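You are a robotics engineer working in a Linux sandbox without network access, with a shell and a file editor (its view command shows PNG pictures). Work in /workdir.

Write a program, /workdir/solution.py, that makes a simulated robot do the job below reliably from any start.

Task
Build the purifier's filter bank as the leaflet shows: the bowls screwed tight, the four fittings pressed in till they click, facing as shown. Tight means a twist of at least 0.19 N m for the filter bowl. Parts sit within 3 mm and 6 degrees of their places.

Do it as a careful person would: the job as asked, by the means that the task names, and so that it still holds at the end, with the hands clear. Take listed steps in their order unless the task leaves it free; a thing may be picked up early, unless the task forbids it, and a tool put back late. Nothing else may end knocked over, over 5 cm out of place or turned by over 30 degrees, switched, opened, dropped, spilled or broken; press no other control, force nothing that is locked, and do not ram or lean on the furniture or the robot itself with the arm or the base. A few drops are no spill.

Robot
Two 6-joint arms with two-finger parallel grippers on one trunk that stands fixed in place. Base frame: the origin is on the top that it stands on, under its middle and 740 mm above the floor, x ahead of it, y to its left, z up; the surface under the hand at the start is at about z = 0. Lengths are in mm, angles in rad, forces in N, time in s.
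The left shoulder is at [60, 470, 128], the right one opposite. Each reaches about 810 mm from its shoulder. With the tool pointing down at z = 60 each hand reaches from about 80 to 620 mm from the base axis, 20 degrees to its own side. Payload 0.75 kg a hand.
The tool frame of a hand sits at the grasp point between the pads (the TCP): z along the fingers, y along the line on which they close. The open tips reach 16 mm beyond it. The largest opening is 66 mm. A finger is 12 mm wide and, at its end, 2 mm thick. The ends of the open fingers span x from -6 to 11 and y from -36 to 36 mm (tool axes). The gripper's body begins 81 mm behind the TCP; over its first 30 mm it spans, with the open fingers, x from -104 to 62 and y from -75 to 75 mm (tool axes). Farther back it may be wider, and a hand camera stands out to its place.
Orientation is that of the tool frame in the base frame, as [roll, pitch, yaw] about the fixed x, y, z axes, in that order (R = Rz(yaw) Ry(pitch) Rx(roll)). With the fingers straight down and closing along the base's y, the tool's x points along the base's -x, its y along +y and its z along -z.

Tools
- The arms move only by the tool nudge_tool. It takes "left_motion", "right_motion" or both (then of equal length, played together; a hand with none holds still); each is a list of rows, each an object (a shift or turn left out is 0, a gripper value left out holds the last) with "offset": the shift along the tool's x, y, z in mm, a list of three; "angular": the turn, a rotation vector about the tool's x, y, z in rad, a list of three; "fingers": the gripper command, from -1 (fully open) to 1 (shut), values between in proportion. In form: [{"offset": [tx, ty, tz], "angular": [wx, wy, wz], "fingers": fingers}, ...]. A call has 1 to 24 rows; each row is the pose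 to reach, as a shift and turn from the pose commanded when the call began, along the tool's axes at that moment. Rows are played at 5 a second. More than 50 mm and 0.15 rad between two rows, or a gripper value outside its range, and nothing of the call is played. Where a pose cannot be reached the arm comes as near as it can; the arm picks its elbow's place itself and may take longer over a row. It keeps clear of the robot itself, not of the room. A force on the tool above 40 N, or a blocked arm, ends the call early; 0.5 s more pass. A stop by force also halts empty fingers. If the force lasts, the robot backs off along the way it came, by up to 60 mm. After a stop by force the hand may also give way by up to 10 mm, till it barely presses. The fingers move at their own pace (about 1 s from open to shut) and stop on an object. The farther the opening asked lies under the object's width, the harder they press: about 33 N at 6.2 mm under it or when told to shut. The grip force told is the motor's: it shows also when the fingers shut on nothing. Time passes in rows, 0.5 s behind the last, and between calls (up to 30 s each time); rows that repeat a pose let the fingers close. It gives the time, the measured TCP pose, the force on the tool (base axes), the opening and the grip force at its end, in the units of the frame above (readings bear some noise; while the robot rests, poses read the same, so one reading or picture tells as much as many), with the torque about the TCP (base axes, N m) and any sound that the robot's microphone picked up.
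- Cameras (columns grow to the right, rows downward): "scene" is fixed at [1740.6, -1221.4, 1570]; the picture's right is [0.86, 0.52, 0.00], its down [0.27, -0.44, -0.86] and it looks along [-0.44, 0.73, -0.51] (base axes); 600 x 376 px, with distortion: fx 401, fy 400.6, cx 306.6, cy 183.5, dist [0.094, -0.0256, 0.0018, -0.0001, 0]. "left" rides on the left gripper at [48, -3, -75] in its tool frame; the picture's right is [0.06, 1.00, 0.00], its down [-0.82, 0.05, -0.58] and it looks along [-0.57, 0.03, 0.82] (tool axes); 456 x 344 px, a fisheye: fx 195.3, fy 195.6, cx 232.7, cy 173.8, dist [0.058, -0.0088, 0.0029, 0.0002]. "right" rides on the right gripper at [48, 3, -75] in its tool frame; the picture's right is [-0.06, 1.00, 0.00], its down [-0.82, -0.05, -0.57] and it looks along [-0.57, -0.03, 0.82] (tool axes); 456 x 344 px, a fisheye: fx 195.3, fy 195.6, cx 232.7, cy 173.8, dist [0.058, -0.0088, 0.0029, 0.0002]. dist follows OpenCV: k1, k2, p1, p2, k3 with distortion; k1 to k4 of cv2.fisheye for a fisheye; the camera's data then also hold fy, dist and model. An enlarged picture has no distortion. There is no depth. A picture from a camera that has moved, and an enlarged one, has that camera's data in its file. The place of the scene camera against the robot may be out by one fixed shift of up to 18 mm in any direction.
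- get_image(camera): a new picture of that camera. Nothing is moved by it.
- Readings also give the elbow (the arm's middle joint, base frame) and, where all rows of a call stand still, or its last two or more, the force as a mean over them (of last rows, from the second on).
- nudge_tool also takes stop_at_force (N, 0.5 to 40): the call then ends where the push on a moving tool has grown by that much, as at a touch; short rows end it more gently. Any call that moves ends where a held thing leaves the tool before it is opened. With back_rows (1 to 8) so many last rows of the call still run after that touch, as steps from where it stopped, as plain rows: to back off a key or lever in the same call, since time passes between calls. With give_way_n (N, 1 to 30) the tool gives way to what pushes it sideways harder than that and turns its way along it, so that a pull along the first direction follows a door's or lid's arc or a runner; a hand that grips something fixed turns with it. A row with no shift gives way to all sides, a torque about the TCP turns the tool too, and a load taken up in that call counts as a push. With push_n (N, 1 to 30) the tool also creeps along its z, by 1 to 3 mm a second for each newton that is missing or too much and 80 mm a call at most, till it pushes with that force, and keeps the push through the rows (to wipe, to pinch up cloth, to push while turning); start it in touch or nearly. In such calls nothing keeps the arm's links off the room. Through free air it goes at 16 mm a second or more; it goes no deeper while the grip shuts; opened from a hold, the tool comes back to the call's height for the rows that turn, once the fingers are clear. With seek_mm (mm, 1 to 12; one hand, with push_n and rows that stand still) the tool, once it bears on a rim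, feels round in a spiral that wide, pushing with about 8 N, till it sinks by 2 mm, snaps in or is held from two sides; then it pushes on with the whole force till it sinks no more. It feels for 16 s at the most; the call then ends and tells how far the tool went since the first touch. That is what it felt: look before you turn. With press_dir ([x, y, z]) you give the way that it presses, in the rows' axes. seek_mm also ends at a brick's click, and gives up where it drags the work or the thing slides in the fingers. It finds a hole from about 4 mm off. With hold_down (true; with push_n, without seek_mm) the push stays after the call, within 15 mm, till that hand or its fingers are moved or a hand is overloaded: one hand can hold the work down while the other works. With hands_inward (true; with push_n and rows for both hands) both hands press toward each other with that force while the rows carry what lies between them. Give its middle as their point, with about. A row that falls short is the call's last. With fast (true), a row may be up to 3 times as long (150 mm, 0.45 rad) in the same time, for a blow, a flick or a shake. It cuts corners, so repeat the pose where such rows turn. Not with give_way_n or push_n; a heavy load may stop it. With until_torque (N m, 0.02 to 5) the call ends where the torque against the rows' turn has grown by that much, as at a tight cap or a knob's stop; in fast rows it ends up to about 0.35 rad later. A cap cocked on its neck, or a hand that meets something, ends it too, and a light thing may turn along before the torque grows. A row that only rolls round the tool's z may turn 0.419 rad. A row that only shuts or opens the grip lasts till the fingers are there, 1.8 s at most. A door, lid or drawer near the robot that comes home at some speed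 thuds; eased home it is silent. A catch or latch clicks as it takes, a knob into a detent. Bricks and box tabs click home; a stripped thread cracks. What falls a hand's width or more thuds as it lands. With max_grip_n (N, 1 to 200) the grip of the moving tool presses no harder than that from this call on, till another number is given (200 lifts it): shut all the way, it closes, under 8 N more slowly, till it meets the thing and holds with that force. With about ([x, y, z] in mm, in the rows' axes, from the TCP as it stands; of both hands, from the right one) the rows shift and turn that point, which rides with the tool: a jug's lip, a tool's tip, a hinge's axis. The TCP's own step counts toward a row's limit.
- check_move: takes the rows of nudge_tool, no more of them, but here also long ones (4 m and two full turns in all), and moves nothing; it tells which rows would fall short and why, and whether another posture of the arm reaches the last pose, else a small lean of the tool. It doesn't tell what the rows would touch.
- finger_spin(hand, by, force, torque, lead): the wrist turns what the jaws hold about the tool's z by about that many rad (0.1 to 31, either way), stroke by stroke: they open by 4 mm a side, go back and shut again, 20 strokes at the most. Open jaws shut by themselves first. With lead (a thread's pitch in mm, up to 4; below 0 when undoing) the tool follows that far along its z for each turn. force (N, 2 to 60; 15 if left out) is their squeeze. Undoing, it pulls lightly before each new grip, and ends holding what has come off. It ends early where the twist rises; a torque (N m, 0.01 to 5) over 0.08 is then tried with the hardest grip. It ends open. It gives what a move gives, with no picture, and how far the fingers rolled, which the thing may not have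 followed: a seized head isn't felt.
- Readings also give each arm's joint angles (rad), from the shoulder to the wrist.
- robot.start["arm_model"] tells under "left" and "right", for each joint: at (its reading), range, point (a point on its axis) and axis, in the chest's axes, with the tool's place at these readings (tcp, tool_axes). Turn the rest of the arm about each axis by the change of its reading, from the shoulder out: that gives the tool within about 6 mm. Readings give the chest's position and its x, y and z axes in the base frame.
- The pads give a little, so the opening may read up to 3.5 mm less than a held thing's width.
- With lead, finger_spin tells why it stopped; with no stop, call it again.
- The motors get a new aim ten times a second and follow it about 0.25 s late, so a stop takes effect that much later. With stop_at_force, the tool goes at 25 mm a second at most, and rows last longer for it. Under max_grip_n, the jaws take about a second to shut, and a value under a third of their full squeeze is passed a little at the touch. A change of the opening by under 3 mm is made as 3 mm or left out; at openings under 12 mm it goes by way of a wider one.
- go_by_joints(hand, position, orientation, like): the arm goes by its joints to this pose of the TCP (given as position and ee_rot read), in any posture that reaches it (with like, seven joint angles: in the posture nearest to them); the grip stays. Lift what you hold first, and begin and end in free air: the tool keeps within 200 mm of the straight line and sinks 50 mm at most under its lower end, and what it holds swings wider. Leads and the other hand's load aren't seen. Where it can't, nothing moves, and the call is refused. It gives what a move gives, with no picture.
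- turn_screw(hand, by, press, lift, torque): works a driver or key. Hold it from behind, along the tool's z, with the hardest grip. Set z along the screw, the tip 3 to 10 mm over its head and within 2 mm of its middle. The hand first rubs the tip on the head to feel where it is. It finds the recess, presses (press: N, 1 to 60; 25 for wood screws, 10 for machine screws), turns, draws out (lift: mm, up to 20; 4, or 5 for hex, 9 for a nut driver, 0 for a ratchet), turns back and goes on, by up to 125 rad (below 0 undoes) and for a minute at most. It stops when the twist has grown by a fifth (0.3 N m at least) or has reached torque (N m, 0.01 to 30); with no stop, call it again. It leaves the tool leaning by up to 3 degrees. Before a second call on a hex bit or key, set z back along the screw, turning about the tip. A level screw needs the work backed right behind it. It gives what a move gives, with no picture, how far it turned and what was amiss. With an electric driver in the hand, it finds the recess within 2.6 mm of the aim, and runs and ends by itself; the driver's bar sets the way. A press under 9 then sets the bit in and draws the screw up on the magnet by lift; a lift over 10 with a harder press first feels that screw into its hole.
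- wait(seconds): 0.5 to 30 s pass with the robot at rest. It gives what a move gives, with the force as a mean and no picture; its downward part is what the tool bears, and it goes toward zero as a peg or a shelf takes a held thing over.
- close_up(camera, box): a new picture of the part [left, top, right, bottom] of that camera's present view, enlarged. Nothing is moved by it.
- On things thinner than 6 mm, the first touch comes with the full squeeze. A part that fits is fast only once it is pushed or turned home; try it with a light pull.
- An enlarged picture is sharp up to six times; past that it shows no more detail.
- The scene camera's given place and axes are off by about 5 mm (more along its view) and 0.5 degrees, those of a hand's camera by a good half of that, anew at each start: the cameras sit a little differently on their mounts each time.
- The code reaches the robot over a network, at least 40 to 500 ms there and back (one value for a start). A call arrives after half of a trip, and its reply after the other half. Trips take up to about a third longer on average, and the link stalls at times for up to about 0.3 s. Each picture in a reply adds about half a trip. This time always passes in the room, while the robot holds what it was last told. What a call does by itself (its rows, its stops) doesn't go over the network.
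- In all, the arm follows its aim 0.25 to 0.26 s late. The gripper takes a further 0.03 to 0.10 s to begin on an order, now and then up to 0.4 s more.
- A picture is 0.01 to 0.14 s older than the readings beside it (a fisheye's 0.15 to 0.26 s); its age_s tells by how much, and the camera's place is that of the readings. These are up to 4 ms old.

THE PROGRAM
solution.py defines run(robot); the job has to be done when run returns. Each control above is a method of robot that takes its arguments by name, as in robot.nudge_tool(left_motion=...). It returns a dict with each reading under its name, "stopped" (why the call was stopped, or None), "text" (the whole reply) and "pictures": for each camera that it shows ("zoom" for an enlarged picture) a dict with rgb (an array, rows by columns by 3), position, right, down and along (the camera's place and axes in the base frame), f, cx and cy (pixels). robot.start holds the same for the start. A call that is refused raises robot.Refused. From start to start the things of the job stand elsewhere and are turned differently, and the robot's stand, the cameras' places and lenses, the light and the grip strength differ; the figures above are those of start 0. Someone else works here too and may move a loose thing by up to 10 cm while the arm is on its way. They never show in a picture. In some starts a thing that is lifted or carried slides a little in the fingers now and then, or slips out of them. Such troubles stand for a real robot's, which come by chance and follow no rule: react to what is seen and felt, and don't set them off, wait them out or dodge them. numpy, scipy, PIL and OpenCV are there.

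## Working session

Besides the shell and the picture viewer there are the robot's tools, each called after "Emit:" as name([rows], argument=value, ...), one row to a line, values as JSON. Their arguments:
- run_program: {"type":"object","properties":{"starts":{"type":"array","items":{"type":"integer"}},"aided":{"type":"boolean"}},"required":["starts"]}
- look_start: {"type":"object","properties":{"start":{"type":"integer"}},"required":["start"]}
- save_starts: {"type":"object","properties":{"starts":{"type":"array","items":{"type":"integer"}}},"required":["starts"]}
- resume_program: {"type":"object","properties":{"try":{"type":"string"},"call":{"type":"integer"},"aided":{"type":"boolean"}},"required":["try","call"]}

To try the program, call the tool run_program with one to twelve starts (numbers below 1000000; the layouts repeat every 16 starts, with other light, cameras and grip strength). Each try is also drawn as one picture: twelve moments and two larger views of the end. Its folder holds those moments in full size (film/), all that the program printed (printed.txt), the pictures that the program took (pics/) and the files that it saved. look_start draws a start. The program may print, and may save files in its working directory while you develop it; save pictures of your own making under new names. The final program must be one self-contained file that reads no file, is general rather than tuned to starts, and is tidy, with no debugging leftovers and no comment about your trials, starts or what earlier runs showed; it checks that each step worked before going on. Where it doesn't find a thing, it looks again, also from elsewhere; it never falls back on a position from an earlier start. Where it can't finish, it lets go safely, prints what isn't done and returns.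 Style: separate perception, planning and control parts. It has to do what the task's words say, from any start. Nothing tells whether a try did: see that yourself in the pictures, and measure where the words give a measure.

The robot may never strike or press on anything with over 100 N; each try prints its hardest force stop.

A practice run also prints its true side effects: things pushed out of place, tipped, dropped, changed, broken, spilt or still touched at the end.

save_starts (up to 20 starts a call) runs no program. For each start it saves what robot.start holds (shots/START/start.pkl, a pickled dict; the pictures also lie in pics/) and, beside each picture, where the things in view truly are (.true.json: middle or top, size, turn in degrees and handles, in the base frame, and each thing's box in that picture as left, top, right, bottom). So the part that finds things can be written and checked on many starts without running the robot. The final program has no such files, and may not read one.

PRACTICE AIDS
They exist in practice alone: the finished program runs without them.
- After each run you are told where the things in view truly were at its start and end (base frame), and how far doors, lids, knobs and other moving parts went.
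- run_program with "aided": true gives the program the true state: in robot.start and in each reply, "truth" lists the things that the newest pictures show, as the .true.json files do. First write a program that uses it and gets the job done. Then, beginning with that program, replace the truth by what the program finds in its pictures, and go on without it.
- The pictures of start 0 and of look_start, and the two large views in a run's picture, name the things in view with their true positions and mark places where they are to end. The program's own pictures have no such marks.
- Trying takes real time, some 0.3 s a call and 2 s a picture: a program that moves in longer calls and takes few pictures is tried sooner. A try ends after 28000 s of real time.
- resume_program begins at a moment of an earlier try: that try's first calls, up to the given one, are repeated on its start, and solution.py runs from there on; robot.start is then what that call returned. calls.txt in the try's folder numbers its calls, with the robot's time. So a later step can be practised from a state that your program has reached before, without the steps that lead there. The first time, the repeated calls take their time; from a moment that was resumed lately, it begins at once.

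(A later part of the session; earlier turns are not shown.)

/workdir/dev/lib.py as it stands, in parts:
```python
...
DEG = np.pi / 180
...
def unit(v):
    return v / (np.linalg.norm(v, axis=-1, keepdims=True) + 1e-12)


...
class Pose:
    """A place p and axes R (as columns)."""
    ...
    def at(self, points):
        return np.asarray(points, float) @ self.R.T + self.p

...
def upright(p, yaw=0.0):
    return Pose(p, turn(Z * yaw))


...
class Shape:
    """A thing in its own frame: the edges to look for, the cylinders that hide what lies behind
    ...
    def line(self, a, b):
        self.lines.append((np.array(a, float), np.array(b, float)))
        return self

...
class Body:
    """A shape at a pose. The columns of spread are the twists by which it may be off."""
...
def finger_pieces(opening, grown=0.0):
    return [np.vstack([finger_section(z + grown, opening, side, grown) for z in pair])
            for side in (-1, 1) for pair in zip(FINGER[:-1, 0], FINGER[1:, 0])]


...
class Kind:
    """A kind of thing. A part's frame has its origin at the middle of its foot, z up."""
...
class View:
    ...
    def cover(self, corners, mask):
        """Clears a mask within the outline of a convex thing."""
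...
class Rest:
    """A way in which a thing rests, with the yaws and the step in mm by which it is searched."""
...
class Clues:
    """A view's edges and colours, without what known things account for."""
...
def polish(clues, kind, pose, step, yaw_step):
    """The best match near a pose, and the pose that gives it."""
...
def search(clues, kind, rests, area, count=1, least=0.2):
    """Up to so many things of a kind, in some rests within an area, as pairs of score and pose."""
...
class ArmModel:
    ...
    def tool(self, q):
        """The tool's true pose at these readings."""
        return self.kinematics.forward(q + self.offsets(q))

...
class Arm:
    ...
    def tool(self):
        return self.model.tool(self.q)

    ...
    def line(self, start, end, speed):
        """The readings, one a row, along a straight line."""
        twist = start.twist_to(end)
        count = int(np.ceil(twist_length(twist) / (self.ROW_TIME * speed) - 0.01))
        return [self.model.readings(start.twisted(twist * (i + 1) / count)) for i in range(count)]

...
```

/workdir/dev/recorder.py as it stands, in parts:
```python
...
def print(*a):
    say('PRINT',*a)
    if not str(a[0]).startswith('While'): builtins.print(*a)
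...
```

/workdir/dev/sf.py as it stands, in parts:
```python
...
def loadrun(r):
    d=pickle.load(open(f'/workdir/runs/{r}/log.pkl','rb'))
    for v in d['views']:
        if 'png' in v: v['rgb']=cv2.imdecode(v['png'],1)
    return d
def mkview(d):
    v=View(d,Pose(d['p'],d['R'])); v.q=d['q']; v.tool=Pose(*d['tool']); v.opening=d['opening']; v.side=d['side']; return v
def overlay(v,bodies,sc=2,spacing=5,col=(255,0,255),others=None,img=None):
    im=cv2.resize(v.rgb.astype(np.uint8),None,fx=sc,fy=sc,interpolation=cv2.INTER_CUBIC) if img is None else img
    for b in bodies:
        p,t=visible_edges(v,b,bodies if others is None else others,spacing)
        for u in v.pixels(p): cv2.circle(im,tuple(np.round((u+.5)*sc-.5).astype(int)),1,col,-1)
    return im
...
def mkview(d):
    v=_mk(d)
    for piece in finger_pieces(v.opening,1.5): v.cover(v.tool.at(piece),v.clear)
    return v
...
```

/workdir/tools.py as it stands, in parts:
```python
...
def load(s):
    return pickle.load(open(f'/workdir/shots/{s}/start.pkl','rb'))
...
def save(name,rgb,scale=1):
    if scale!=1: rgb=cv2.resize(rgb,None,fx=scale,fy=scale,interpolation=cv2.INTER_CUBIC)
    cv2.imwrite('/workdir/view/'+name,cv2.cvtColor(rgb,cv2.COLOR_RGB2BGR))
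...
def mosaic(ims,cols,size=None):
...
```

```bash
cd /workdir; cat dev/x_drop.py; cat dev/showv.py; cat dev/sf.py | head -60; cat dev/recorder.py; ls runs/028_start70 | head -20
```

```text
_rng=[None]; _todrop=set()
_deliver=Fitter.deliver
def _deliver2(self,arm,target):
    part=arm.load.part
    if part in _todrop:
        _todrop.discard(part); r=_rng[0]
        toward=unit((self.world.head.p-arm.tool.p)*[1,1,0])
        step=Z*r.uniform(15,60)+toward*r.uniform(5,35)+np.r_[r.uniform(-10,10,2),0]
        tool=arm.tool.shifted(step); tool=tool.turned_about(tool.p,tool.R[:,1]*r.uniform(-.2,.2))
        arm.move(tool,speed=100); arm.grip(min(arm.opening+20,66)); arm.grip(0)
        say('DROPPED',part.kind.name,step)
        raise Stopped('test drop')
    return _deliver(self,arm,target)
Fitter.deliver=_deliver2
_advance=Job.advance
def _advance2(self,kind,seat,final):
    there=self.world.part_on(seat,kind)
    if kind is BOWL and there and there.pose.p[2]<THREAD_START+3: return True
    return _advance(self,kind,seat,final)
Job.advance=_advance2
def _build(self):
    _rng[0]=r=np.random.default_rng(int(abs(self.home.p[1])*1000)); w=self.world
    i=int(r.integers(3)); s=SOCKETS[i]
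    fit=[(INLET,PORTS[0]),(GAUGE,PORTS[1]),(OUTLET,PORTS[3]),(STOPPER,PORTS[2])]; fit=[fit[j] for j in sorted(r.permutation(4)[:3])]
    for kind,seat in fit+[(TUBE,s),((SEDIMENT,CARBON,MINERAL)[i],s),(CAP,s),(BOWL,s)]:
        parts=[p for p in w.parts if p.kind is kind]; pick=parts[int(r.integers(len(parts)))]
        for p in parts: p.done=p is not pick
        _todrop.add(pick)
        try: self.work_through([(kind,seat)]); say('RESULT ok',kind.name)
        except (Trouble,Hopeless) as t:
            say('RESULT FAILED',kind.name,t)
            for a in self.arms:
                if a.load:
                    with suppress(Trouble): self.fitter.lay_down(a)
            if not pick.pose: w.parts.remove(pick)
            if kind is TUBE: break
    raise Abort()
Job.build=_build
OPT.update(MAX_TIME=1500)
"""showv.py run cols scale i j k... : mosaic of logged views with their last fits -> view/a.png (o = with overlay)"""
from sf import *
SH={k.name:k.shape for k in (HEAD,LEAFLET,*LEAST_MATCH)}; SH.update(HOLDER=HOLDER,PEG=PEG)
def bodies_of(f): return Body(SH[f['name']],Pose(*f['pose']),f['spread']),[Body(SH[n],Pose(p,R)) for n,p,R in f['others']]
if __name__=='__main__':
    cols=int(sys.argv[2]); sc=float(sys.argv[3]); ims=[]; d=loadrun(sys.argv[1])
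    for a in sys.argv[4:]:
        if 'start' in a: d=loadrun(a); continue
        o=a.endswith('o'); a=a.strip('o')
        for k in (range(int(a.split(':')[0]),min(int(a.split(':')[1] or 9999),len(d['views']))) if ':' in a else [int(a)]):
            v=d['views'][k]; i=v['rgb'].copy(); fs=[f for f in d.get('fits',[]) if f['view']==k]
            if o and fs: b,others=bodies_of(fs[-1]); i=overlay(mkview(v),[b],1,8,others=others)
            if sc!=1: i=cv2.resize(i,None,fx=sc,fy=sc,interpolation=cv2.INTER_AREA if sc<1 else cv2.INTER_CUBIC)
            cv2.putText(i,f"{k} {v['side'][0]} c{v['call']}",(3,14),0,0.5,(255,0,255),1); ims.append(i)
    save('a.png',mosaic(ims,cols))
"""offline shape fitting"""
import sys,pickle,cv2,numpy as np
sys.path[:0]=['/workdir','/workdir/dev']
from lib import *
from tools import save,mosaic
np.set_printoptions(suppress=True,linewidth=200,precision=2)
def loadrun(r):
    d=pickle.load(open(f'/workdir/runs/{r}/log.pkl','rb'))
    for v in d['views']:
        if 'png' in v: v['rgb']=cv2.imdecode(v['png'],1)
    return d
def mkview(d):
    v=View(d,Pose(d['p'],d['R'])); v.q=d['q']; v.tool=Pose(*d['tool']); v.opening=d['opening']; v.side=d['side']; return v
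def overlay(v,bodies,sc=2,spacing=5,col=(255,0,255),others=None,img=None):
    im=cv2.resize(v.rgb.astype(np.uint8),None,fx=sc,fy=sc,interpolation=cv2.INTER_CUBIC) if img is None else img
    for b in bodies:
        p,t=visible_edges(v,b,bodies if others is None else others,spacing)
        for u in v.pixels(p): cv2.circle(im,tuple(np.round((u+.5)*sc-.5).astype(int)),1,col,-1)
    return im
def shapefit(views,make,params,free,reaches=(14,10,6,4,3,3),sig=0.5):
    """make(params)->(Shape,Pose). free: names. each view gets a small camera shift."""
    params=dict(params); base=[v.pose for v in views]; off=np.zeros((len(views),3))
    def pts(par,k,o,step):
        s,pose=make(par); v=views[k]; eye=pose.local(base[k].p+o)
        return s,pose,eye
    for reach in reaches:
        J=[];r=[];F=[]
        for k,v in enumerate(views):
            v.pose=base[k].shifted(off[k])
            s,pose=make(params); eye=pose.local(v.pose.p)
            step=4*np.linalg.norm(pose.p-v.pose.p)/v.f
            P,T=s.edges(eye,step); keep=~s.hides(P,eye,-0.25); W=pose.at(P); keep&=v.shows(v.pixels(W))
            N=edge_normals(v,W,T@pose.R.T); px=v.pixels(W)
            o,found=nearest_edges(v,px,N,reach)
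            cols=[]
            for n in free:
                for h in (1e-3,-1e-3,1e-5):
                    s2,p2=make({**params,n:params[n]+h}); P2,_=s2.edges(p2.local(v.pose.p),step)
                    if len(P2)==len(P): break
                cols.append(((v.pixels(p2.at(P2))-px)*N).sum(1)/h)
            for kk in range(len(views)):
                for a in np.eye(3):
                    cols.append(((v.pixels(W-a*1e-3)-px)*N).sum(1)/1e-3*(kk==k))
            J.append(np.array(cols).T[keep]); r.append(o[keep]); F.append(found[keep])
        J=np.vstack(J); r=np.concatenate(r); F=np.concatenate(F)
        prior=np.r_[[1/3.**2]*len(free),[1/sig**2]*off.size]; cur=np.r_[np.zeros(len(free)),off.ravel()]
        dx=np.zeros(J.shape[1])
        for sc in np.geomspace(reach/2,max(.5,reach/8),8):
            w=F/(1+((r-J@dx)/sc)**2)
            H=J.T@(w[:,None]*J)+np.diag(prior); dx=np.linalg.solve(H,J.T@(w*r)-prior*cur)
        for n,d in zip(free,dx): params[n]+=d
        off+=dx[len(free):].reshape(-1,3)
    sd=np.sqrt(np.diag(np.linalg.inv(H)))
    for k,v in enumerate(views): v.pose=base[k].shifted(off[k])
    print(' '.join(f'{n}={params[n]:.2f}({s:.2f})' for n,s in zip(free,sd)),'share',round(float((F&(abs(r-J@dx)<1)).mean()),2),'off',off.ravel())
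    return params
def tri(views,pix):
    A=np.zeros((3,3));b=np.zeros(3)
    for v,u in zip(views,pix):
        d=v.rays(np.array(u,float)); M=np.eye(3)-np.outer(d,d); A+=M; b+=M@v.pose.p
import pickle, time, traceback, builtins
np.set_printoptions(suppress=True,linewidth=220,precision=1)
LOG=[]; OUT=open('out.txt','w'); ARMS=[]; VIEWS=[]; FITS=[]; T0=time.time(); NOW=[0.]
def say(*a):
    a=[str(x).replace("np.float64","").replace("array","") for x in a]
    builtins.print(f'[{len(LOG)} {NOW[0]:.0f}s]',*a,file=OUT,flush=True)
note=say
def print(*a):
    say('PRINT',*a)
    if not str(a[0]).startswith('While'): builtins.print(*a)
_call=Link.call
def _logged(self,name,**k):
    t=time.time(); r=_call(self,name,**k); NOW[0]=r.get('time',NOW[0])
    LOG.append((name,k,{a:b for a,b in r.items() if a not in('pictures','text')},{a.side:(a.commanded.p,a.commanded.R) for a in ARMS},time.time()-t))
    if r.get('stopped'): say('STOPPED',name,r['stopped'])
    extra=[l for l in r['text'].split('\n') if l and not l.startswith(('time','left_','right_','chest','left joints','right joints','taken','stops so far','head pan')) and 'times; it has' not in l]
    if extra: say('TEXT',extra)
    return r
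Link.call=_logged
_init=Arm.__init__
def _init2(self,*a,**k): _init(self,*a,**k); ARMS.append(self)
Arm.__init__=_init2
_look=Arm.look
def _look2(self,*a,**k):
    v=_look(self,*a,**k)
    VIEWS.append(dict(call=len(LOG),side=self.side,png=cv2.imencode('.png',np.clip(v.rgb.round(),0,255).astype(np.uint8))[1],f=v.f,cx=v.centre[0],cy=v.centre[1],p=v.pose.p,R=v.pose.R,q=v.q,tool=(v.tool.p,v.tool.R),opening=self.opening,truth=LOG[-1][2].get('truth')))
    v.index=len(VIEWS)-1
    return v
Arm.look=_look2
SHAPES={id(k.shape):k.name for k in (HEAD,LEAFLET,*LEAST_MATCH)}; SHAPES[id(HOLDER)]='HOLDER'; SHAPES[id(PEG)]='PEG'
_locate=locate
def locate(view,body,others=(),*a,**k):
    prior=body.pose; fit=_locate(view,body,others,*a,**k)
    FITS.append(dict(view=view.index,who=traceback.extract_stack(limit=2)[0].name,name=SHAPES.get(id(body.shape)),prior=(prior.p,prior.R),spread=body.spread,pose=(body.pose.p,body.pose.R),count=fit.count,share=fit.share,others=[(SHAPES.get(id(o.shape)),o.pose.p,o.pose.R) for o in others]))
    return fit
def dump():
    pickle.dump(dict(log=LOG,views=VIEWS,fits=FITS,errors={a.side:a.model.errors for a in ARMS},mounts={a.side:(a.model.nominal_mount.p,a.model.nominal_mount.R) for a in ARMS}),open('log.pkl','wb'))
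    say('real time',round(time.time()-T0),'cpu',round(time.process_time()),'pictures',len(VIEWS))
def tr(r,name): return [t for t in r['truth'] if t['name']==name]
# ---- states for resuming
OPT=dict(RESUME=None,STOP_AT=None,MAX_TIME=1e9,MAX_TROUBLES=1e9,PUT_BACK=True)
class Abort(BaseException): pass
JOB=[]
def _p(p): return None if p is None else (p.p,p.R)
def _u(p): return None if p is None else Pose(*p)
def save_state():
    j=JOB[0]; w=j.world; st=j.arms[0].link.robot.start
    pickle.dump(dict(start={k:v for k,v in st.items() if k!='truth'},head=_p(w.head),leaflet=_p(w.leaflet),parts=[(_p(p.pose),p.seat,p.done,p.near,p.clicked,p.turned) for p in w.parts],
        holders=[(b.shape is PEG,_p(b.pose)) for b in w.holders],clearings=w.clearings,home=_p(j.home),working=_p(j.working_place),
        arms=[(a.model.errors,a.sag,_p(a.commanded),a.in_step,a.cast) for a in j.arms]),open(f'state_{len(LOG)+OFFSET[0]}.pkl','wb'))
OFFSET=[0]
def note(*a):
    say(*a)
    if a[0] in ('MOVE','PUSH','stroke'): save_state()
    if a[0]=='=== STEP':
        save_state()
        if OPT['STOP_AT'] and OPT['STOP_AT'] in ' '.join(map(str,a[1:])): raise Abort()
    if NOW[0]>OPT['MAX_TIME']: raise Abort()
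_jinit=Job.__init__
def _jinit2(self,robot): _jinit(self,robot); JOB.append(self)
Job.__init__=_jinit2
class Proxy:
    def __init__(self,robot,start): self._r,self.start=robot,start
    def __getattr__(self,n): return getattr(self._r,n)
def resumed(robot,path):
    s=pickle.load(open('/workdir/runs/'+path,'rb')); j=Job(Proxy(robot,s['start'])); w=j.world
    OFFSET[0]=int(path.split('_')[-1].split('.')[0])
    w.head,w.leaflet,w.clearings,j.home,j.working_place=_u(s['head']),_u(s['leaflet']),s['clearings'],_u(s['home']),_u(s['working'])
    for p,(pose,seat,done,near,*more) in zip(w.parts,s['parts']): p.pose,p.seat,p.done,p.near,p.clicked,p.turned=_u(pose),seat,done,near,*(more or (False,0.))
    w.holders=[Body(PEG if peg else HOLDER,_u(p)) for peg,p in s['holders']]
    for a,(e,sag,c,step,*cast) in zip(j.arms,s["arms"]): a.model.errors,a.sag,a.commanded,a.in_step,a.cast=e,sag,_u(c),step,(cast or [np.zeros(3)])[0]
    j.arms[0].link.call('wait',seconds=0.5)
    return j
def recorded(f):
    def g(robot):
        try:
            if OPT['RESUME']:
                j=resumed(robot,OPT['RESUME'])
                if OPT.get('EXPERIMENT'): OPT['EXPERIMENT'](j)
                else:
                    try: (j.work_through(STEPS),j.persist('checking',j.inspect),j.work_through(STEPS)) if any(p.done for p in j.world.parts) else j.build()
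                    except (Trouble,Hopeless) as t: print(f'Giving up: {t}.')
                    j.tidy_up(); j.report()
            else: f(robot)
        except Abort: say('ABORTED')
        except Exception: say(traceback.format_exc()); builtins.print('EXCEPTION')
        dump()
    return g
calls.txt
film
film.png
log.pkl
out.txt
pics
printed.txt
solution.py
state_186.pkl
state_333.pkl
state_356.pkl
state_388.pkl
state_50.pkl
state_65.pkl
```

```bash
cd /workdir; python3 dev/dr.py 028 2>&1 | cut -c1-170 | head -70
```

```text
69 c80 pressure gaug FAILED true None found ['[0.33,[617,312,10],0.0]'] 1 moves 0 {'there is no way to get it to its s': 15}
69 c103 yellow outlet FAILED true None found ['[0.18,[639,297,10],0.0]'] 1 moves 0 {'there is no way to get it to its s': 15}
69 c124 red stopper FAILED true None found ['[0.47,[506,215,6],1.0]'] 3 moves 14 {'there is no way to get it to its s': 1, 'it is not where it should be.': 3, 'it was har
69 c369 core tube ok true ([436, 265, 52], 0) found ['[0.57,[439,264,4],1.0]'] 1 moves 1 {}
69 c419 sediment cart FAILED true ([559, -263, 23], 90) found ['[0.5,[576,-300,21],0.0]'] 1 moves 0 {'there is no way to get it to its s': 15}
69 c437 end cap ok true ([590, -234, 11], 0) found ['[0.65,[593,-234,4],1.0]'] 1 moves 2 {'the right hand has met something.': 1}
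69 c496 filter bowl FAILED true ([507, -271, 32], 91) found ['[0.25,[474,-322,28],0.0]'] 1 moves 0 {'there is no way to get it to its s': 15}
70 c79 blue inlet el FAILED true None found ['[0.38,[553,527,10],0.0]'] 3 moves 0 {}
70 c202 pressure gaug FAILED true None found ['[0.31,[544,352,10],0.0]'] 7 moves 0 {}
70 c350 red stopper ok true None found ['[0.57,[573,214,6],1.0]'] 1 moves 1 {}
70 c400 core tube FAILED true ([410, 282, 13], 90) found ['[0.47,[380,244,11],0.0]'] 1 moves 0 {'there is no way to get it to its s': 15}
71 c78 blue inlet el FAILED true None found ['[0.31,[572,377,10],0.0]'] 1 moves 0 {'there is no way to get it to its s': 15}
71 c97 pressure gaug ok true None found ['[0.52,[586,345,6],1.0]'] 1 moves 1 {}
71 c151 yellow outlet FAILED true None found ['[0.28,[562,284,10],0.0]'] 1 moves 0 {'there is no way to get it to its s': 15}
71 c174 core tube FAILED true ([417, 298, 52], 0) found ['[0.54,[410,148,11],0.0]'] 1 moves 0 {'there is no way to get it to its s': 15}
73 c79 pressure gaug ok true None found ['[0.47,[593,351,6],1.0]'] 1 moves 1 {}
73 c133 yellow outlet FAILED true None found ['[0.38,[600,298,10],0.0]'] 1 moves 0 {'there is no way to get it to its s': 15}
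73 c155 red stopper FAILED true None found ['[0.46,[524,264,6],1.0]'] 4 moves 0 {}
73 c285 core tube FAILED true ([411, 340, 20], 81) found ['[0.5,[333,254,11],0.0]'] 1 moves 0 {'there is no way to get it to its s': 15}
75 c77 blue inlet el FAILED true None found ['[0.22,[556,389,10],0.0]'] 3 moves 0 {}
75 c197 yellow outlet FAILED true None found ['[0.32,[498,306,10],0.0]'] 1 moves 0 {'there is no way to get it to its s': 15}
75 c216 red stopper ok true None found ['[0.37,[503,139,11],0.0]'] 2 moves 2 {'it is not where it should be.': 1}
75 c284 core tube FAILED true ([317, 443, 21], 105) found ['[0.48,[368,435,11],0.0]'] 2 moves 13 {'there is no way to get it to its s': 1, 'the left hand has met somethin
77 c81 blue inlet el FAILED true None found ['[0.26,[597,435,10],0.0]'] 2 moves 0 {'there is no way to get it to its s': 15}
77 c105 pressure gaug ok true None found ['[0.52,[601,350,6],1.0]'] 1 moves 1 {}
77 c155 yellow outlet FAILED true None found ['[0.27,[638,297,10],0.0]'] 1 moves 0 {'there is no way to get it to its s': 15}
77 c175 core tube ok true ([428, 242, 52], 0) found ['[0.64,[433,246,4],1.0]'] 1 moves 1 {}
77 c226 sediment cart ok true ([501, -210, 44], 0) found ['[0.76,[513,-203,4],1.0]'] 1 moves 5 {}
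77 c350 end cap ok true ([583, -267, 11], 0) found ['[0.74,[596,-260,4],1.0]'] 1 moves 1 {}
77 c394 filter bowl ok true ([452, -259, 60], 0) found ['[0.53,[465,-253,4],1.0]'] 1 moves 1 {}
78 c63 blue inlet el FAILED true None found ['[0.21,[522,394,10],0.0]'] 2 moves 0 {}
78 c179 pressure gaug FAILED true None found ['[0.35,[544,237,10],0.0]'] 4 moves 0 {}
78 c306 yellow outlet FAILED true None found ['[0.35,[502,197,10],0.0]'] 1 moves 0 {'there is no way to get it to its s': 15}
78 c326 core tube FAILED true ([385, 227, 13], 90) found ['[0.59,[387,178,11],0.0]'] 1 moves 0 {'there is no way to get it to its s': 15}
79 c77 pressure gaug FAILED true None found ['[0.3,[536,312,10],0.0]'] 6 moves 0 {}
79 c212 yellow outlet FAILED true None found ['[0.22,[575,314,10],0.0]'] 1 moves 0 {'there is no way to get it to its s': 15}
79 c231 red stopper ok true None found ['[0.6,[588,232,6],1.0]'] 1 moves 1 {}
79 c279 core tube ok true ([437, 397, 52], 0) found ['[0.58,[444,396,4],1.0]'] 1 moves 1 {}
79 c326 mineral cartr ok true ([475, -354, 23], 90) found ['[0.58,[460,-392,21],0.0]'] 1 moves 7 {'there is no way to get it to its s': 1}
79 c484 end cap ok true ([379, 108, 138], 1) found ['[0.75,[597,-228,4],1.0]'] 1 moves 1 {}
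79 c535 filter bowl FAILED true ([512, -896, -712], 91) found ['[0.29,[489,-401,28],0.0]'] 1 moves 0 {'there is no way to get it to its s': 15}
```

```bash
cd /workdir/dev; export OMP_NUM_THREADS=1; python3 showv.py 028_start70 5 0.6 30o 31o 32o 90o 91o 028_start75 30o 31o 32o 028_start78 27o 28o 29o 80o 81o 028_start79 35o 36o 028_start69 43o 44o 028_start73 51o 52o 53o; python3 -c "
import cv2; print(cv2.imread('/workdir/view/a.png').shape)"
```

```text
(1096, 1370, 3)
```

View /workdir/view/a.png

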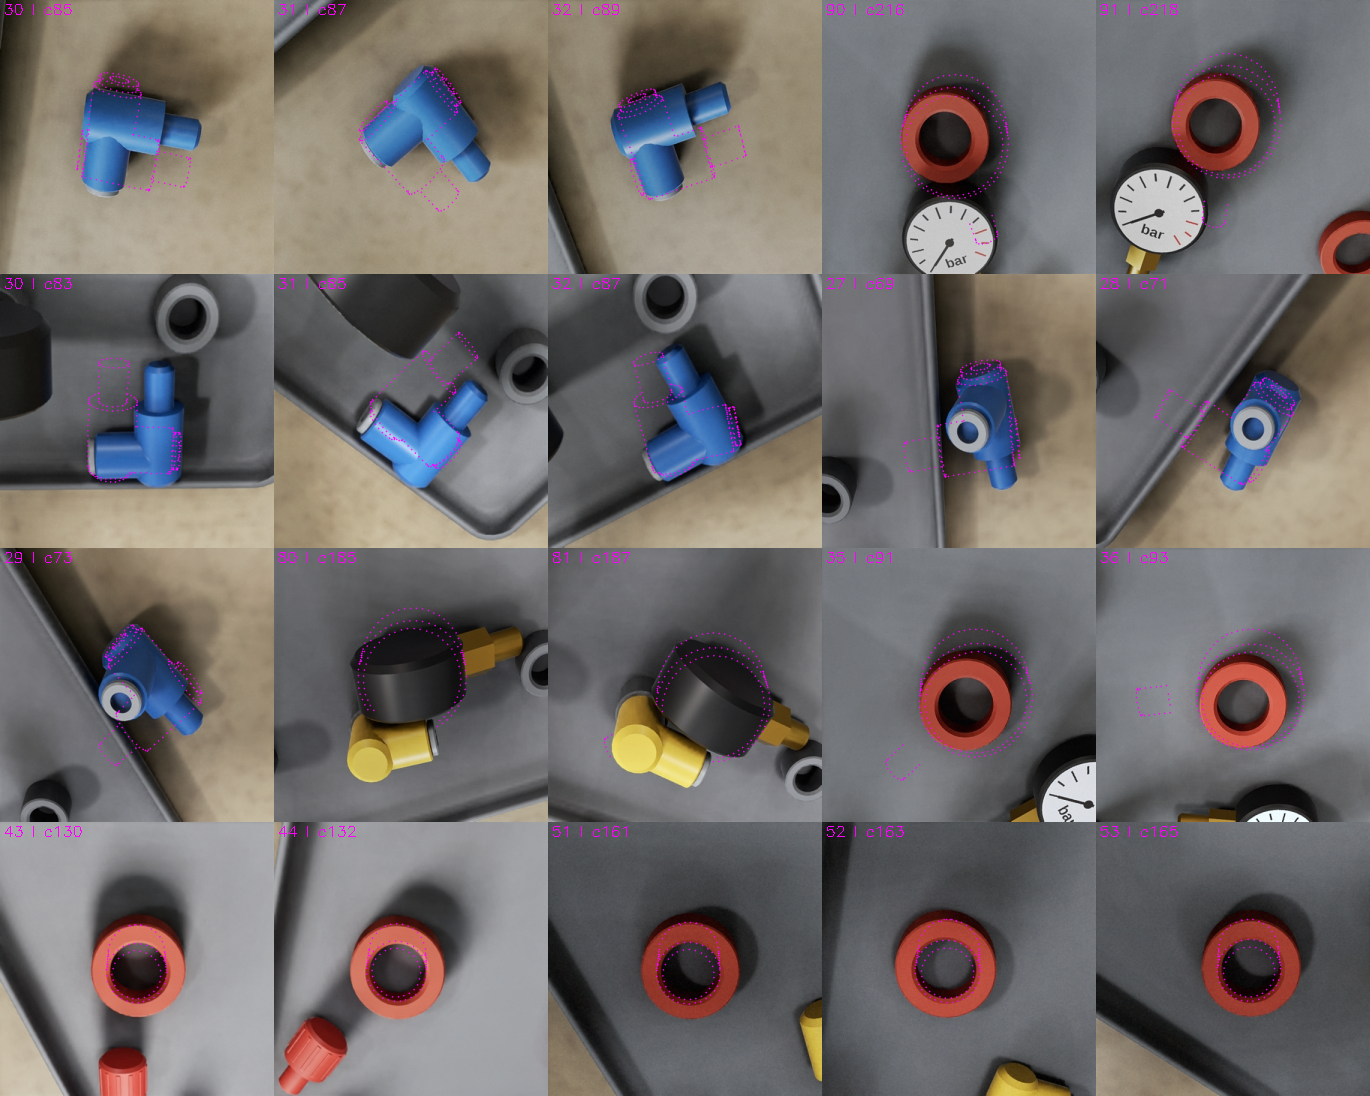

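```bash
cd /workdir; cp -r src src_ctx11; cat dev/trays.py | head -40; cat dev/ed.py; cat dev/fake.py | head -70; ls runs | tail -22 | tr '\n' ' '
```

```text
import glob,pickle,numpy as np
for r in sorted(glob.glob('/workdir/runs/027_*')):
    d=pickle.load(open(r+'/log.pkl','rb')); T={}
    for v in [dict(truth=e[2].get('truth')) for e in d['log'][:62]]:
        for x in v['truth'] or []: T[x['name'],tuple(np.round(np.array(x['centre'])/20))]=x
    T=list(T.values()); out=[]
    for tn,names in (('filter fittings tray',('core tube','rubber seal','inlet elbow','outlet elbow','pressure gauge','flush stopper')),('filter bowl tray',('sediment cartridge','carbon cartridge','mineral cartridge','end cap','filter bowl'))):
        t=[x for x in T if x['name']==tn]
        if not t: continue
        t=t[0]; a=np.radians(t['yaw']-90); R=np.array([[np.cos(a),-np.sin(a)],[np.sin(a),np.cos(a)]])
        out.append(f"{np.int32(t['size']).tolist()} {t['yaw']:.0f} "+' '.join(sorted(x['name'][:3]+str(((np.array(x['centre'][:2])-t['centre'][:2])@R).round().astype(int).tolist()).replace(' ','') for x in T if x['name'] in names)))
    print(r[-2:],' || '.join(out))
def sub(path,old,new,count=1):
    path='/workdir/src/'+path
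    s=open(path).read(); assert old in s,(path,old); open(path,'w').write(s.replace(old,new,count))
def between(path,a,b,new):
    path='/workdir/src/'+path
    s=open(path).read(); i=s.index(a); j=s.index(b,i) if b else len(s); open(path,'w').write(s[:i]+new+s[j:])
"""runs the whole job against a kinematic fake: fake.py start.."""
import sys,time,pickle,types,os
sys.path[:0]=['/workdir','/workdir/dev']
import lib
from lib import *
from tools import load
np.set_printoptions(suppress=True,linewidth=200,precision=1)
class Fake:
    class Refused(Exception): pass
    def __init__(s,k):
        s.start=load(k); s.r=dict(s.start); s.t=0; s.calls=0; s.pics=0; s.least={}
        s.kin={d:Kinematics(np.add(s.start['chest position'],s.start['arm_model'][d]['point'][1])) for d in ('left','right')}
        s.cmd={d:Pose(s.r[d+'_position'],Rotation.from_euler('xyz',s.r[d+'_ee_rot']).as_matrix()) for d in s.kin}
        s.q={d:s.kin[d].inverse(s.cmd[d]) for d in s.kin}
    def to(s,d,pose):
        s.cmd[d]=pose; aim=s.kin[d].inverse(pose)+Arm.SAG
        assert s.kin[d].stretch(pose)<604,('reach',s.kin[d].stretch(pose))
        s.q[d]=np.clip(s.q[d],aim-Arm.BAND,aim+Arm.BAND); p=s.kin[d].forward(s.q[d])
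        s.r[d+'_position']=p.p; s.r[d+'_ee_rot']=Rotation.from_matrix(p.R).as_euler('xyz')
    def reply(s,dt): s.t+=dt; s.calls+=1; s.r.update(stopped=None,time=s.t); return dict(s.r)
    def go_by_joints(s,hand,position,orientation): s.to(hand,Pose(position,Rotation.from_euler('xyz',orientation).as_matrix())); return s.reply(2)
    def nudge_tool(s,**k):
        for d in s.kin:
            base=s.cmd[d]; last=base
            for row in k.get(d+'_motion',[]):
                p=base@Pose(row['offset'],turn(row['angular'])); tw=last.twist_to(p); last=p
                assert np.linalg.norm(tw[:3])<50 and np.linalg.norm(tw[3:])<.15
                s.to(d,p); n=len(k[d+'_motion'])
                if 'fingers' in row: s.r[d+'_grip_width']=33*(1-row['fingers']) or s.width-1.3
        return s.reply(.8+.2*n)
def main(k):
    robot=Fake(k); job=Job(robot); w=job.world; d=pickle.load(open(f'/workdir/dev/world{k}.pkl','rb')); sc=job.scout
    def calib():
        w.head=Pose(*d['head'])
        for a in job.arms: a.travel(parking(a))
    def survey():
        w.leaflet=Pose(*d['leaflet'])
        for n,p,R in d['parts']: next(x for x in w.parts if x.kind.name==n and x.pose is None).pose=Pose(p,R)
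        sc.tracker.note_trays()
    def pic(r):
        def f(*a,**k): robot.pics+=1; robot.t+=.5; return r(*a)
        return f
    sc.calibrate=calib; sc.survey=survey; sc.see_head=pic(lambda *a:w.head); sc.see_part=pic(lambda *a:True); sc.check_load=pic(lambda *a:None)
    take=job.fitter.take; tighten=job.fitter.tighten; count=[0]
    def take2(m,s): robot.width=m.grasp.width; take(m,s)
    def tighten2(p): robot.width=53; count[0]=p; tighten(p)
    job.fitter.take=take2; job.fitter.tighten=tighten2
    def twist(self): return .7 if count[0].turned>915*DEG else .05
    Arm.twist=property(twist)
    def push(self,goal,most): self.lower(goal); return True
    Descent.push=push; Descent.slide=lambda self,goal,force,most: self.lower(goal)
    down=job.fitter.push_down
    def down2(m): robot.width=32; down(m); m.part.done=True; m.part.pose=upright((*m.part.seat,25))
    job.fitter.push_down=down2
    path=job.planner.path
    def path2(arm,goal,op):
        qs=path(arm,goal,op); room=job.planner.room_with_other_arm(arm)
        c=[room.clearance(arm,arm.model.tool(q),max(op,arm.opening),load=arm.load) for q in qs]
        if min(c)<min(c[0],c[-1],12)-1.5 or min(c)<3 or len(qs)>45: print('   path',arm.side,len(qs),'clear',round(min(c),1),round(c[0],1),round(c[-1],1),last[0])
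        return qs
    job.planner.path=path2; last=[None]
    def note(*a):
        if a[0].startswith('==='): last[0]=a[1:3]
        if VERB and a[0].startswith(('MOVE','slide','===','stroke','PUSH')) or a[0] in('stroke','forks') or a[0] in('MOVE','PUSH') and a[1]>5 or a[0].startswith('slide'): print(last[0],*a)
    lib.note=note; t=time.time()
    try: job.prepare(); job.build()
    except (Trouble,Hopeless) as e: print('GIVE UP',last[0],e)
    job.tidy_up(); job.report(); print(k,'sim',round(robot.t),'calls',robot.calls,'pics',robot.pics,'cpu',round(time.time()-t),flush=True)
for k in sys.argv[1:]:
    VERB=k.endswith('v'); main(int(k.strip('v')))
025_start46 025_start47 027_start32 027_start45 027_start46 027_start53 027_start54 027_start55 027_start57 027_start58 027_start59 027_start63 027_start65 027_start67 028_start69 028_start70 028_start71 028_start73 028_start75 028_start77 028_start78 028_start79 
```

```bash
cd /workdir/dev; export OMP_NUM_THREADS=1; python3 trays.py | cut -c1-420 | head -4; cat > t50.py <<'E'
from sf import *
import glob
d=loadrun('028_start70')
def tray_shape(a=135,b=125,z=13.5):
    s=Shape(spots=[(x,y,4) for x in (-100,-50,0,50,100) for y in (-90,0,90)],spacing=12.)
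    for k in (0,):
        c=[(-a+k,-b+k,z),(a-k,-b+k,z),(a-k,b-k,z),(-a+k,b-k,z)]
        for i in range(4):
            p,q=np.array(c[i]),np.array(c[(i+1)%4]); u=unit(q-p); s.line(p+15*u,q-15*u)
    return s
T={}
for v in [e[2].get('truth') for e in d['log'][:62]]:
    for x in v or []:
        if 'tray' in x['name']: T[x['name']]=x
print(T)
ims=[]
for k in (13,15,18,20):
    v=mkview(d['views'][k]); bs=[Body(tray_shape(),upright((*t['centre'][:2],0),np.radians(t['yaw']-90))) for t in T.values()]
    ims.append(overlay(v,bs,1,8,others=[]))
save('a.png',mosaic(ims,2)); print(ims[0].shape)
E
python3 t50.py
```

```text
32 
45 
46 
53 
{}
(456, 456, 3)
```

View /workdir/view/a.png

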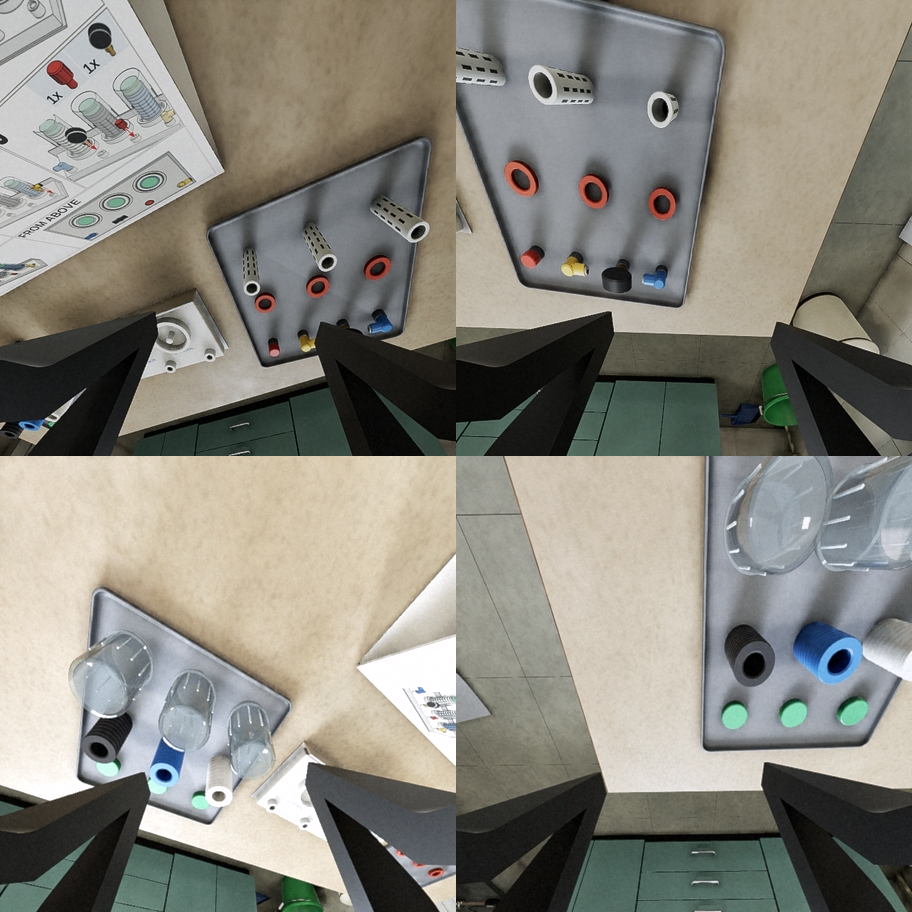

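```bash
cd /workdir/dev; export OMP_NUM_THREADS=1; cat > t50.py <<'E'
from sf import *
import glob,os,time
def tray_shape(a=135,b=125,z=13.5):
    s=Shape(spots=[(x,y,4) for x in (-100,-50,0,50,100) for y in (-90,0,90)],spacing=12.)
    c=[(-a,-b,z),(a,-b,z),(a,b,z),(-a,b,z)]
    for i in range(4):
        p,q=np.array(c[i]),np.array(c[(i+1)%4]); u=unit(q-p); s.line(p+15*u,q-15*u)
    return s
ims=[]
for r in ['028_start70','028_start69','028_start73','027_start46']:
    d=loadrun(r); st=sorted(glob.glob(f'/workdir/runs/{r}/state_*'),key=lambda p:int(p.split('_')[-1][:-4]))[0]; s=pickle.load(open(st,'rb'))
    wide=[k for k,v in enumerate(d['views']) if k<26 and v['rgb'].shape[0]==456 and v['f']<400]
    wide=list(range(12,22))
    for side,c,ks in zip('lr',s['clearings'],(wide[:5],wide[5:])):
        vs=[mkview(d['views'][k]) for k in ks]
        for v in vs:
            for piece in finger_pieces(v.opening,1.5): v.cover(v.tool.at(piece),v.clear)
        t=time.time(); cl=[Clues(v) for v in vs]
        out=[]
        for a,b in ((135,125),):
            K=Kind('tray',tray_shape(a,b),'grey')
            f=search(cl,K,[Rest(Pose(),np.arange(-15,16,3)*DEG,5.)],[c[:2]-35,c[:2]+35],least=0.1)
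            print(r,side,c.round(),[(round(sc,2),p.p.round(),round(p.yaw/DEG,1)) for sc,p in f],round(time.time()-t,1))
        pose=f[0][1]
        cl=[Clues(v) for v in vs]
        res=[(round(polish(cl,Kind('t',tray_shape(a,b),'grey'),pose,2.,.01)[0],2),a,b) for a in (129,132,135,138) for b in (119,122,125,128)]
        print(sorted(res)[::-1][:4])
        if len(ims)<4: ims.append(overlay(vs[2],[Body(K.shape,pose)],1,8,others=[]))
save('a.png',mosaic(ims,2))
E
python3 t50.py
```

```text
028_start70 l [514. 337.   4.] [(np.float64(0.63), array([518., 340.,   0.]), -7.2)] 0.5
[(np.float64(0.69), 132, 119), (np.float64(0.67), 132, 128), (np.float64(0.67), 129, 125), (np.float64(0.67), 129, 119)]
028_start70 r [ 507. -301.    4.] [(np.float64(0.64), array([ 504., -300.,    0.]), 0.5)] 0.5
[(np.float64(0.68), 132, 122), (np.float64(0.68), 129, 122), (np.float64(0.67), 135, 122), (np.float64(0.67), 129, 119)]
028_start69 l [524. 290.   4.] [(np.float64(0.69), array([529., 291.,   0.]), -4.4)] 0.5
[(np.float64(0.77), 132, 119), (np.float64(0.77), 129, 119), (np.float64(0.76), 129, 125), (np.float64(0.75), 129, 122)]
028_start69 r [ 524. -335.    4.] [(np.float64(0.56), array([ 522., -334.,    0.]), 0.0)] 0.5
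[(np.float64(0.64), 129, 122), (np.float64(0.63), 132, 122), (np.float64(0.62), 135, 122), (np.float64(0.61), 132, 119)]
028_start73 l [531. 342.   4.] [(np.float64(0.74), array([536., 343.,   0.]), 3.5)] 0.5
[(np.float64(0.78), 135, 119), (np.float64(0.76), 132, 119), (np.float64(0.75), 135, 122), (np.float64(0.75), 129, 119)]
028_start73 r [ 532. -278.    4.] [(np.float64(0.59), array([ 529., -278.,    0.]), 1.2)] 0.5
[(np.float64(0.64), 132, 119), (np.float64(0.63), 135, 119), (np.float64(0.62), 132, 122), (np.float64(0.61), 129, 119)]
027_start46 l [442. 284.   4.] [(np.float64(0.7), array([445., 285.,   0.]), -1.8)] 0.5
[(np.float64(0.78), 132, 119), (np.float64(0.76), 132, 122), (np.float64(0.76), 129, 119), (np.float64(0.75), 132, 125)]
027_start46 r [ 468. -338.    4.] [(np.float64(0.57), array([ 466., -342.,    0.]), -1.1)] 0.5
[(np.float64(0.69), 132, 122), (np.float64(0.66), 135, 122), (np.float64(0.66), 132, 119), (np.float64(0.63), 129, 122)]
```

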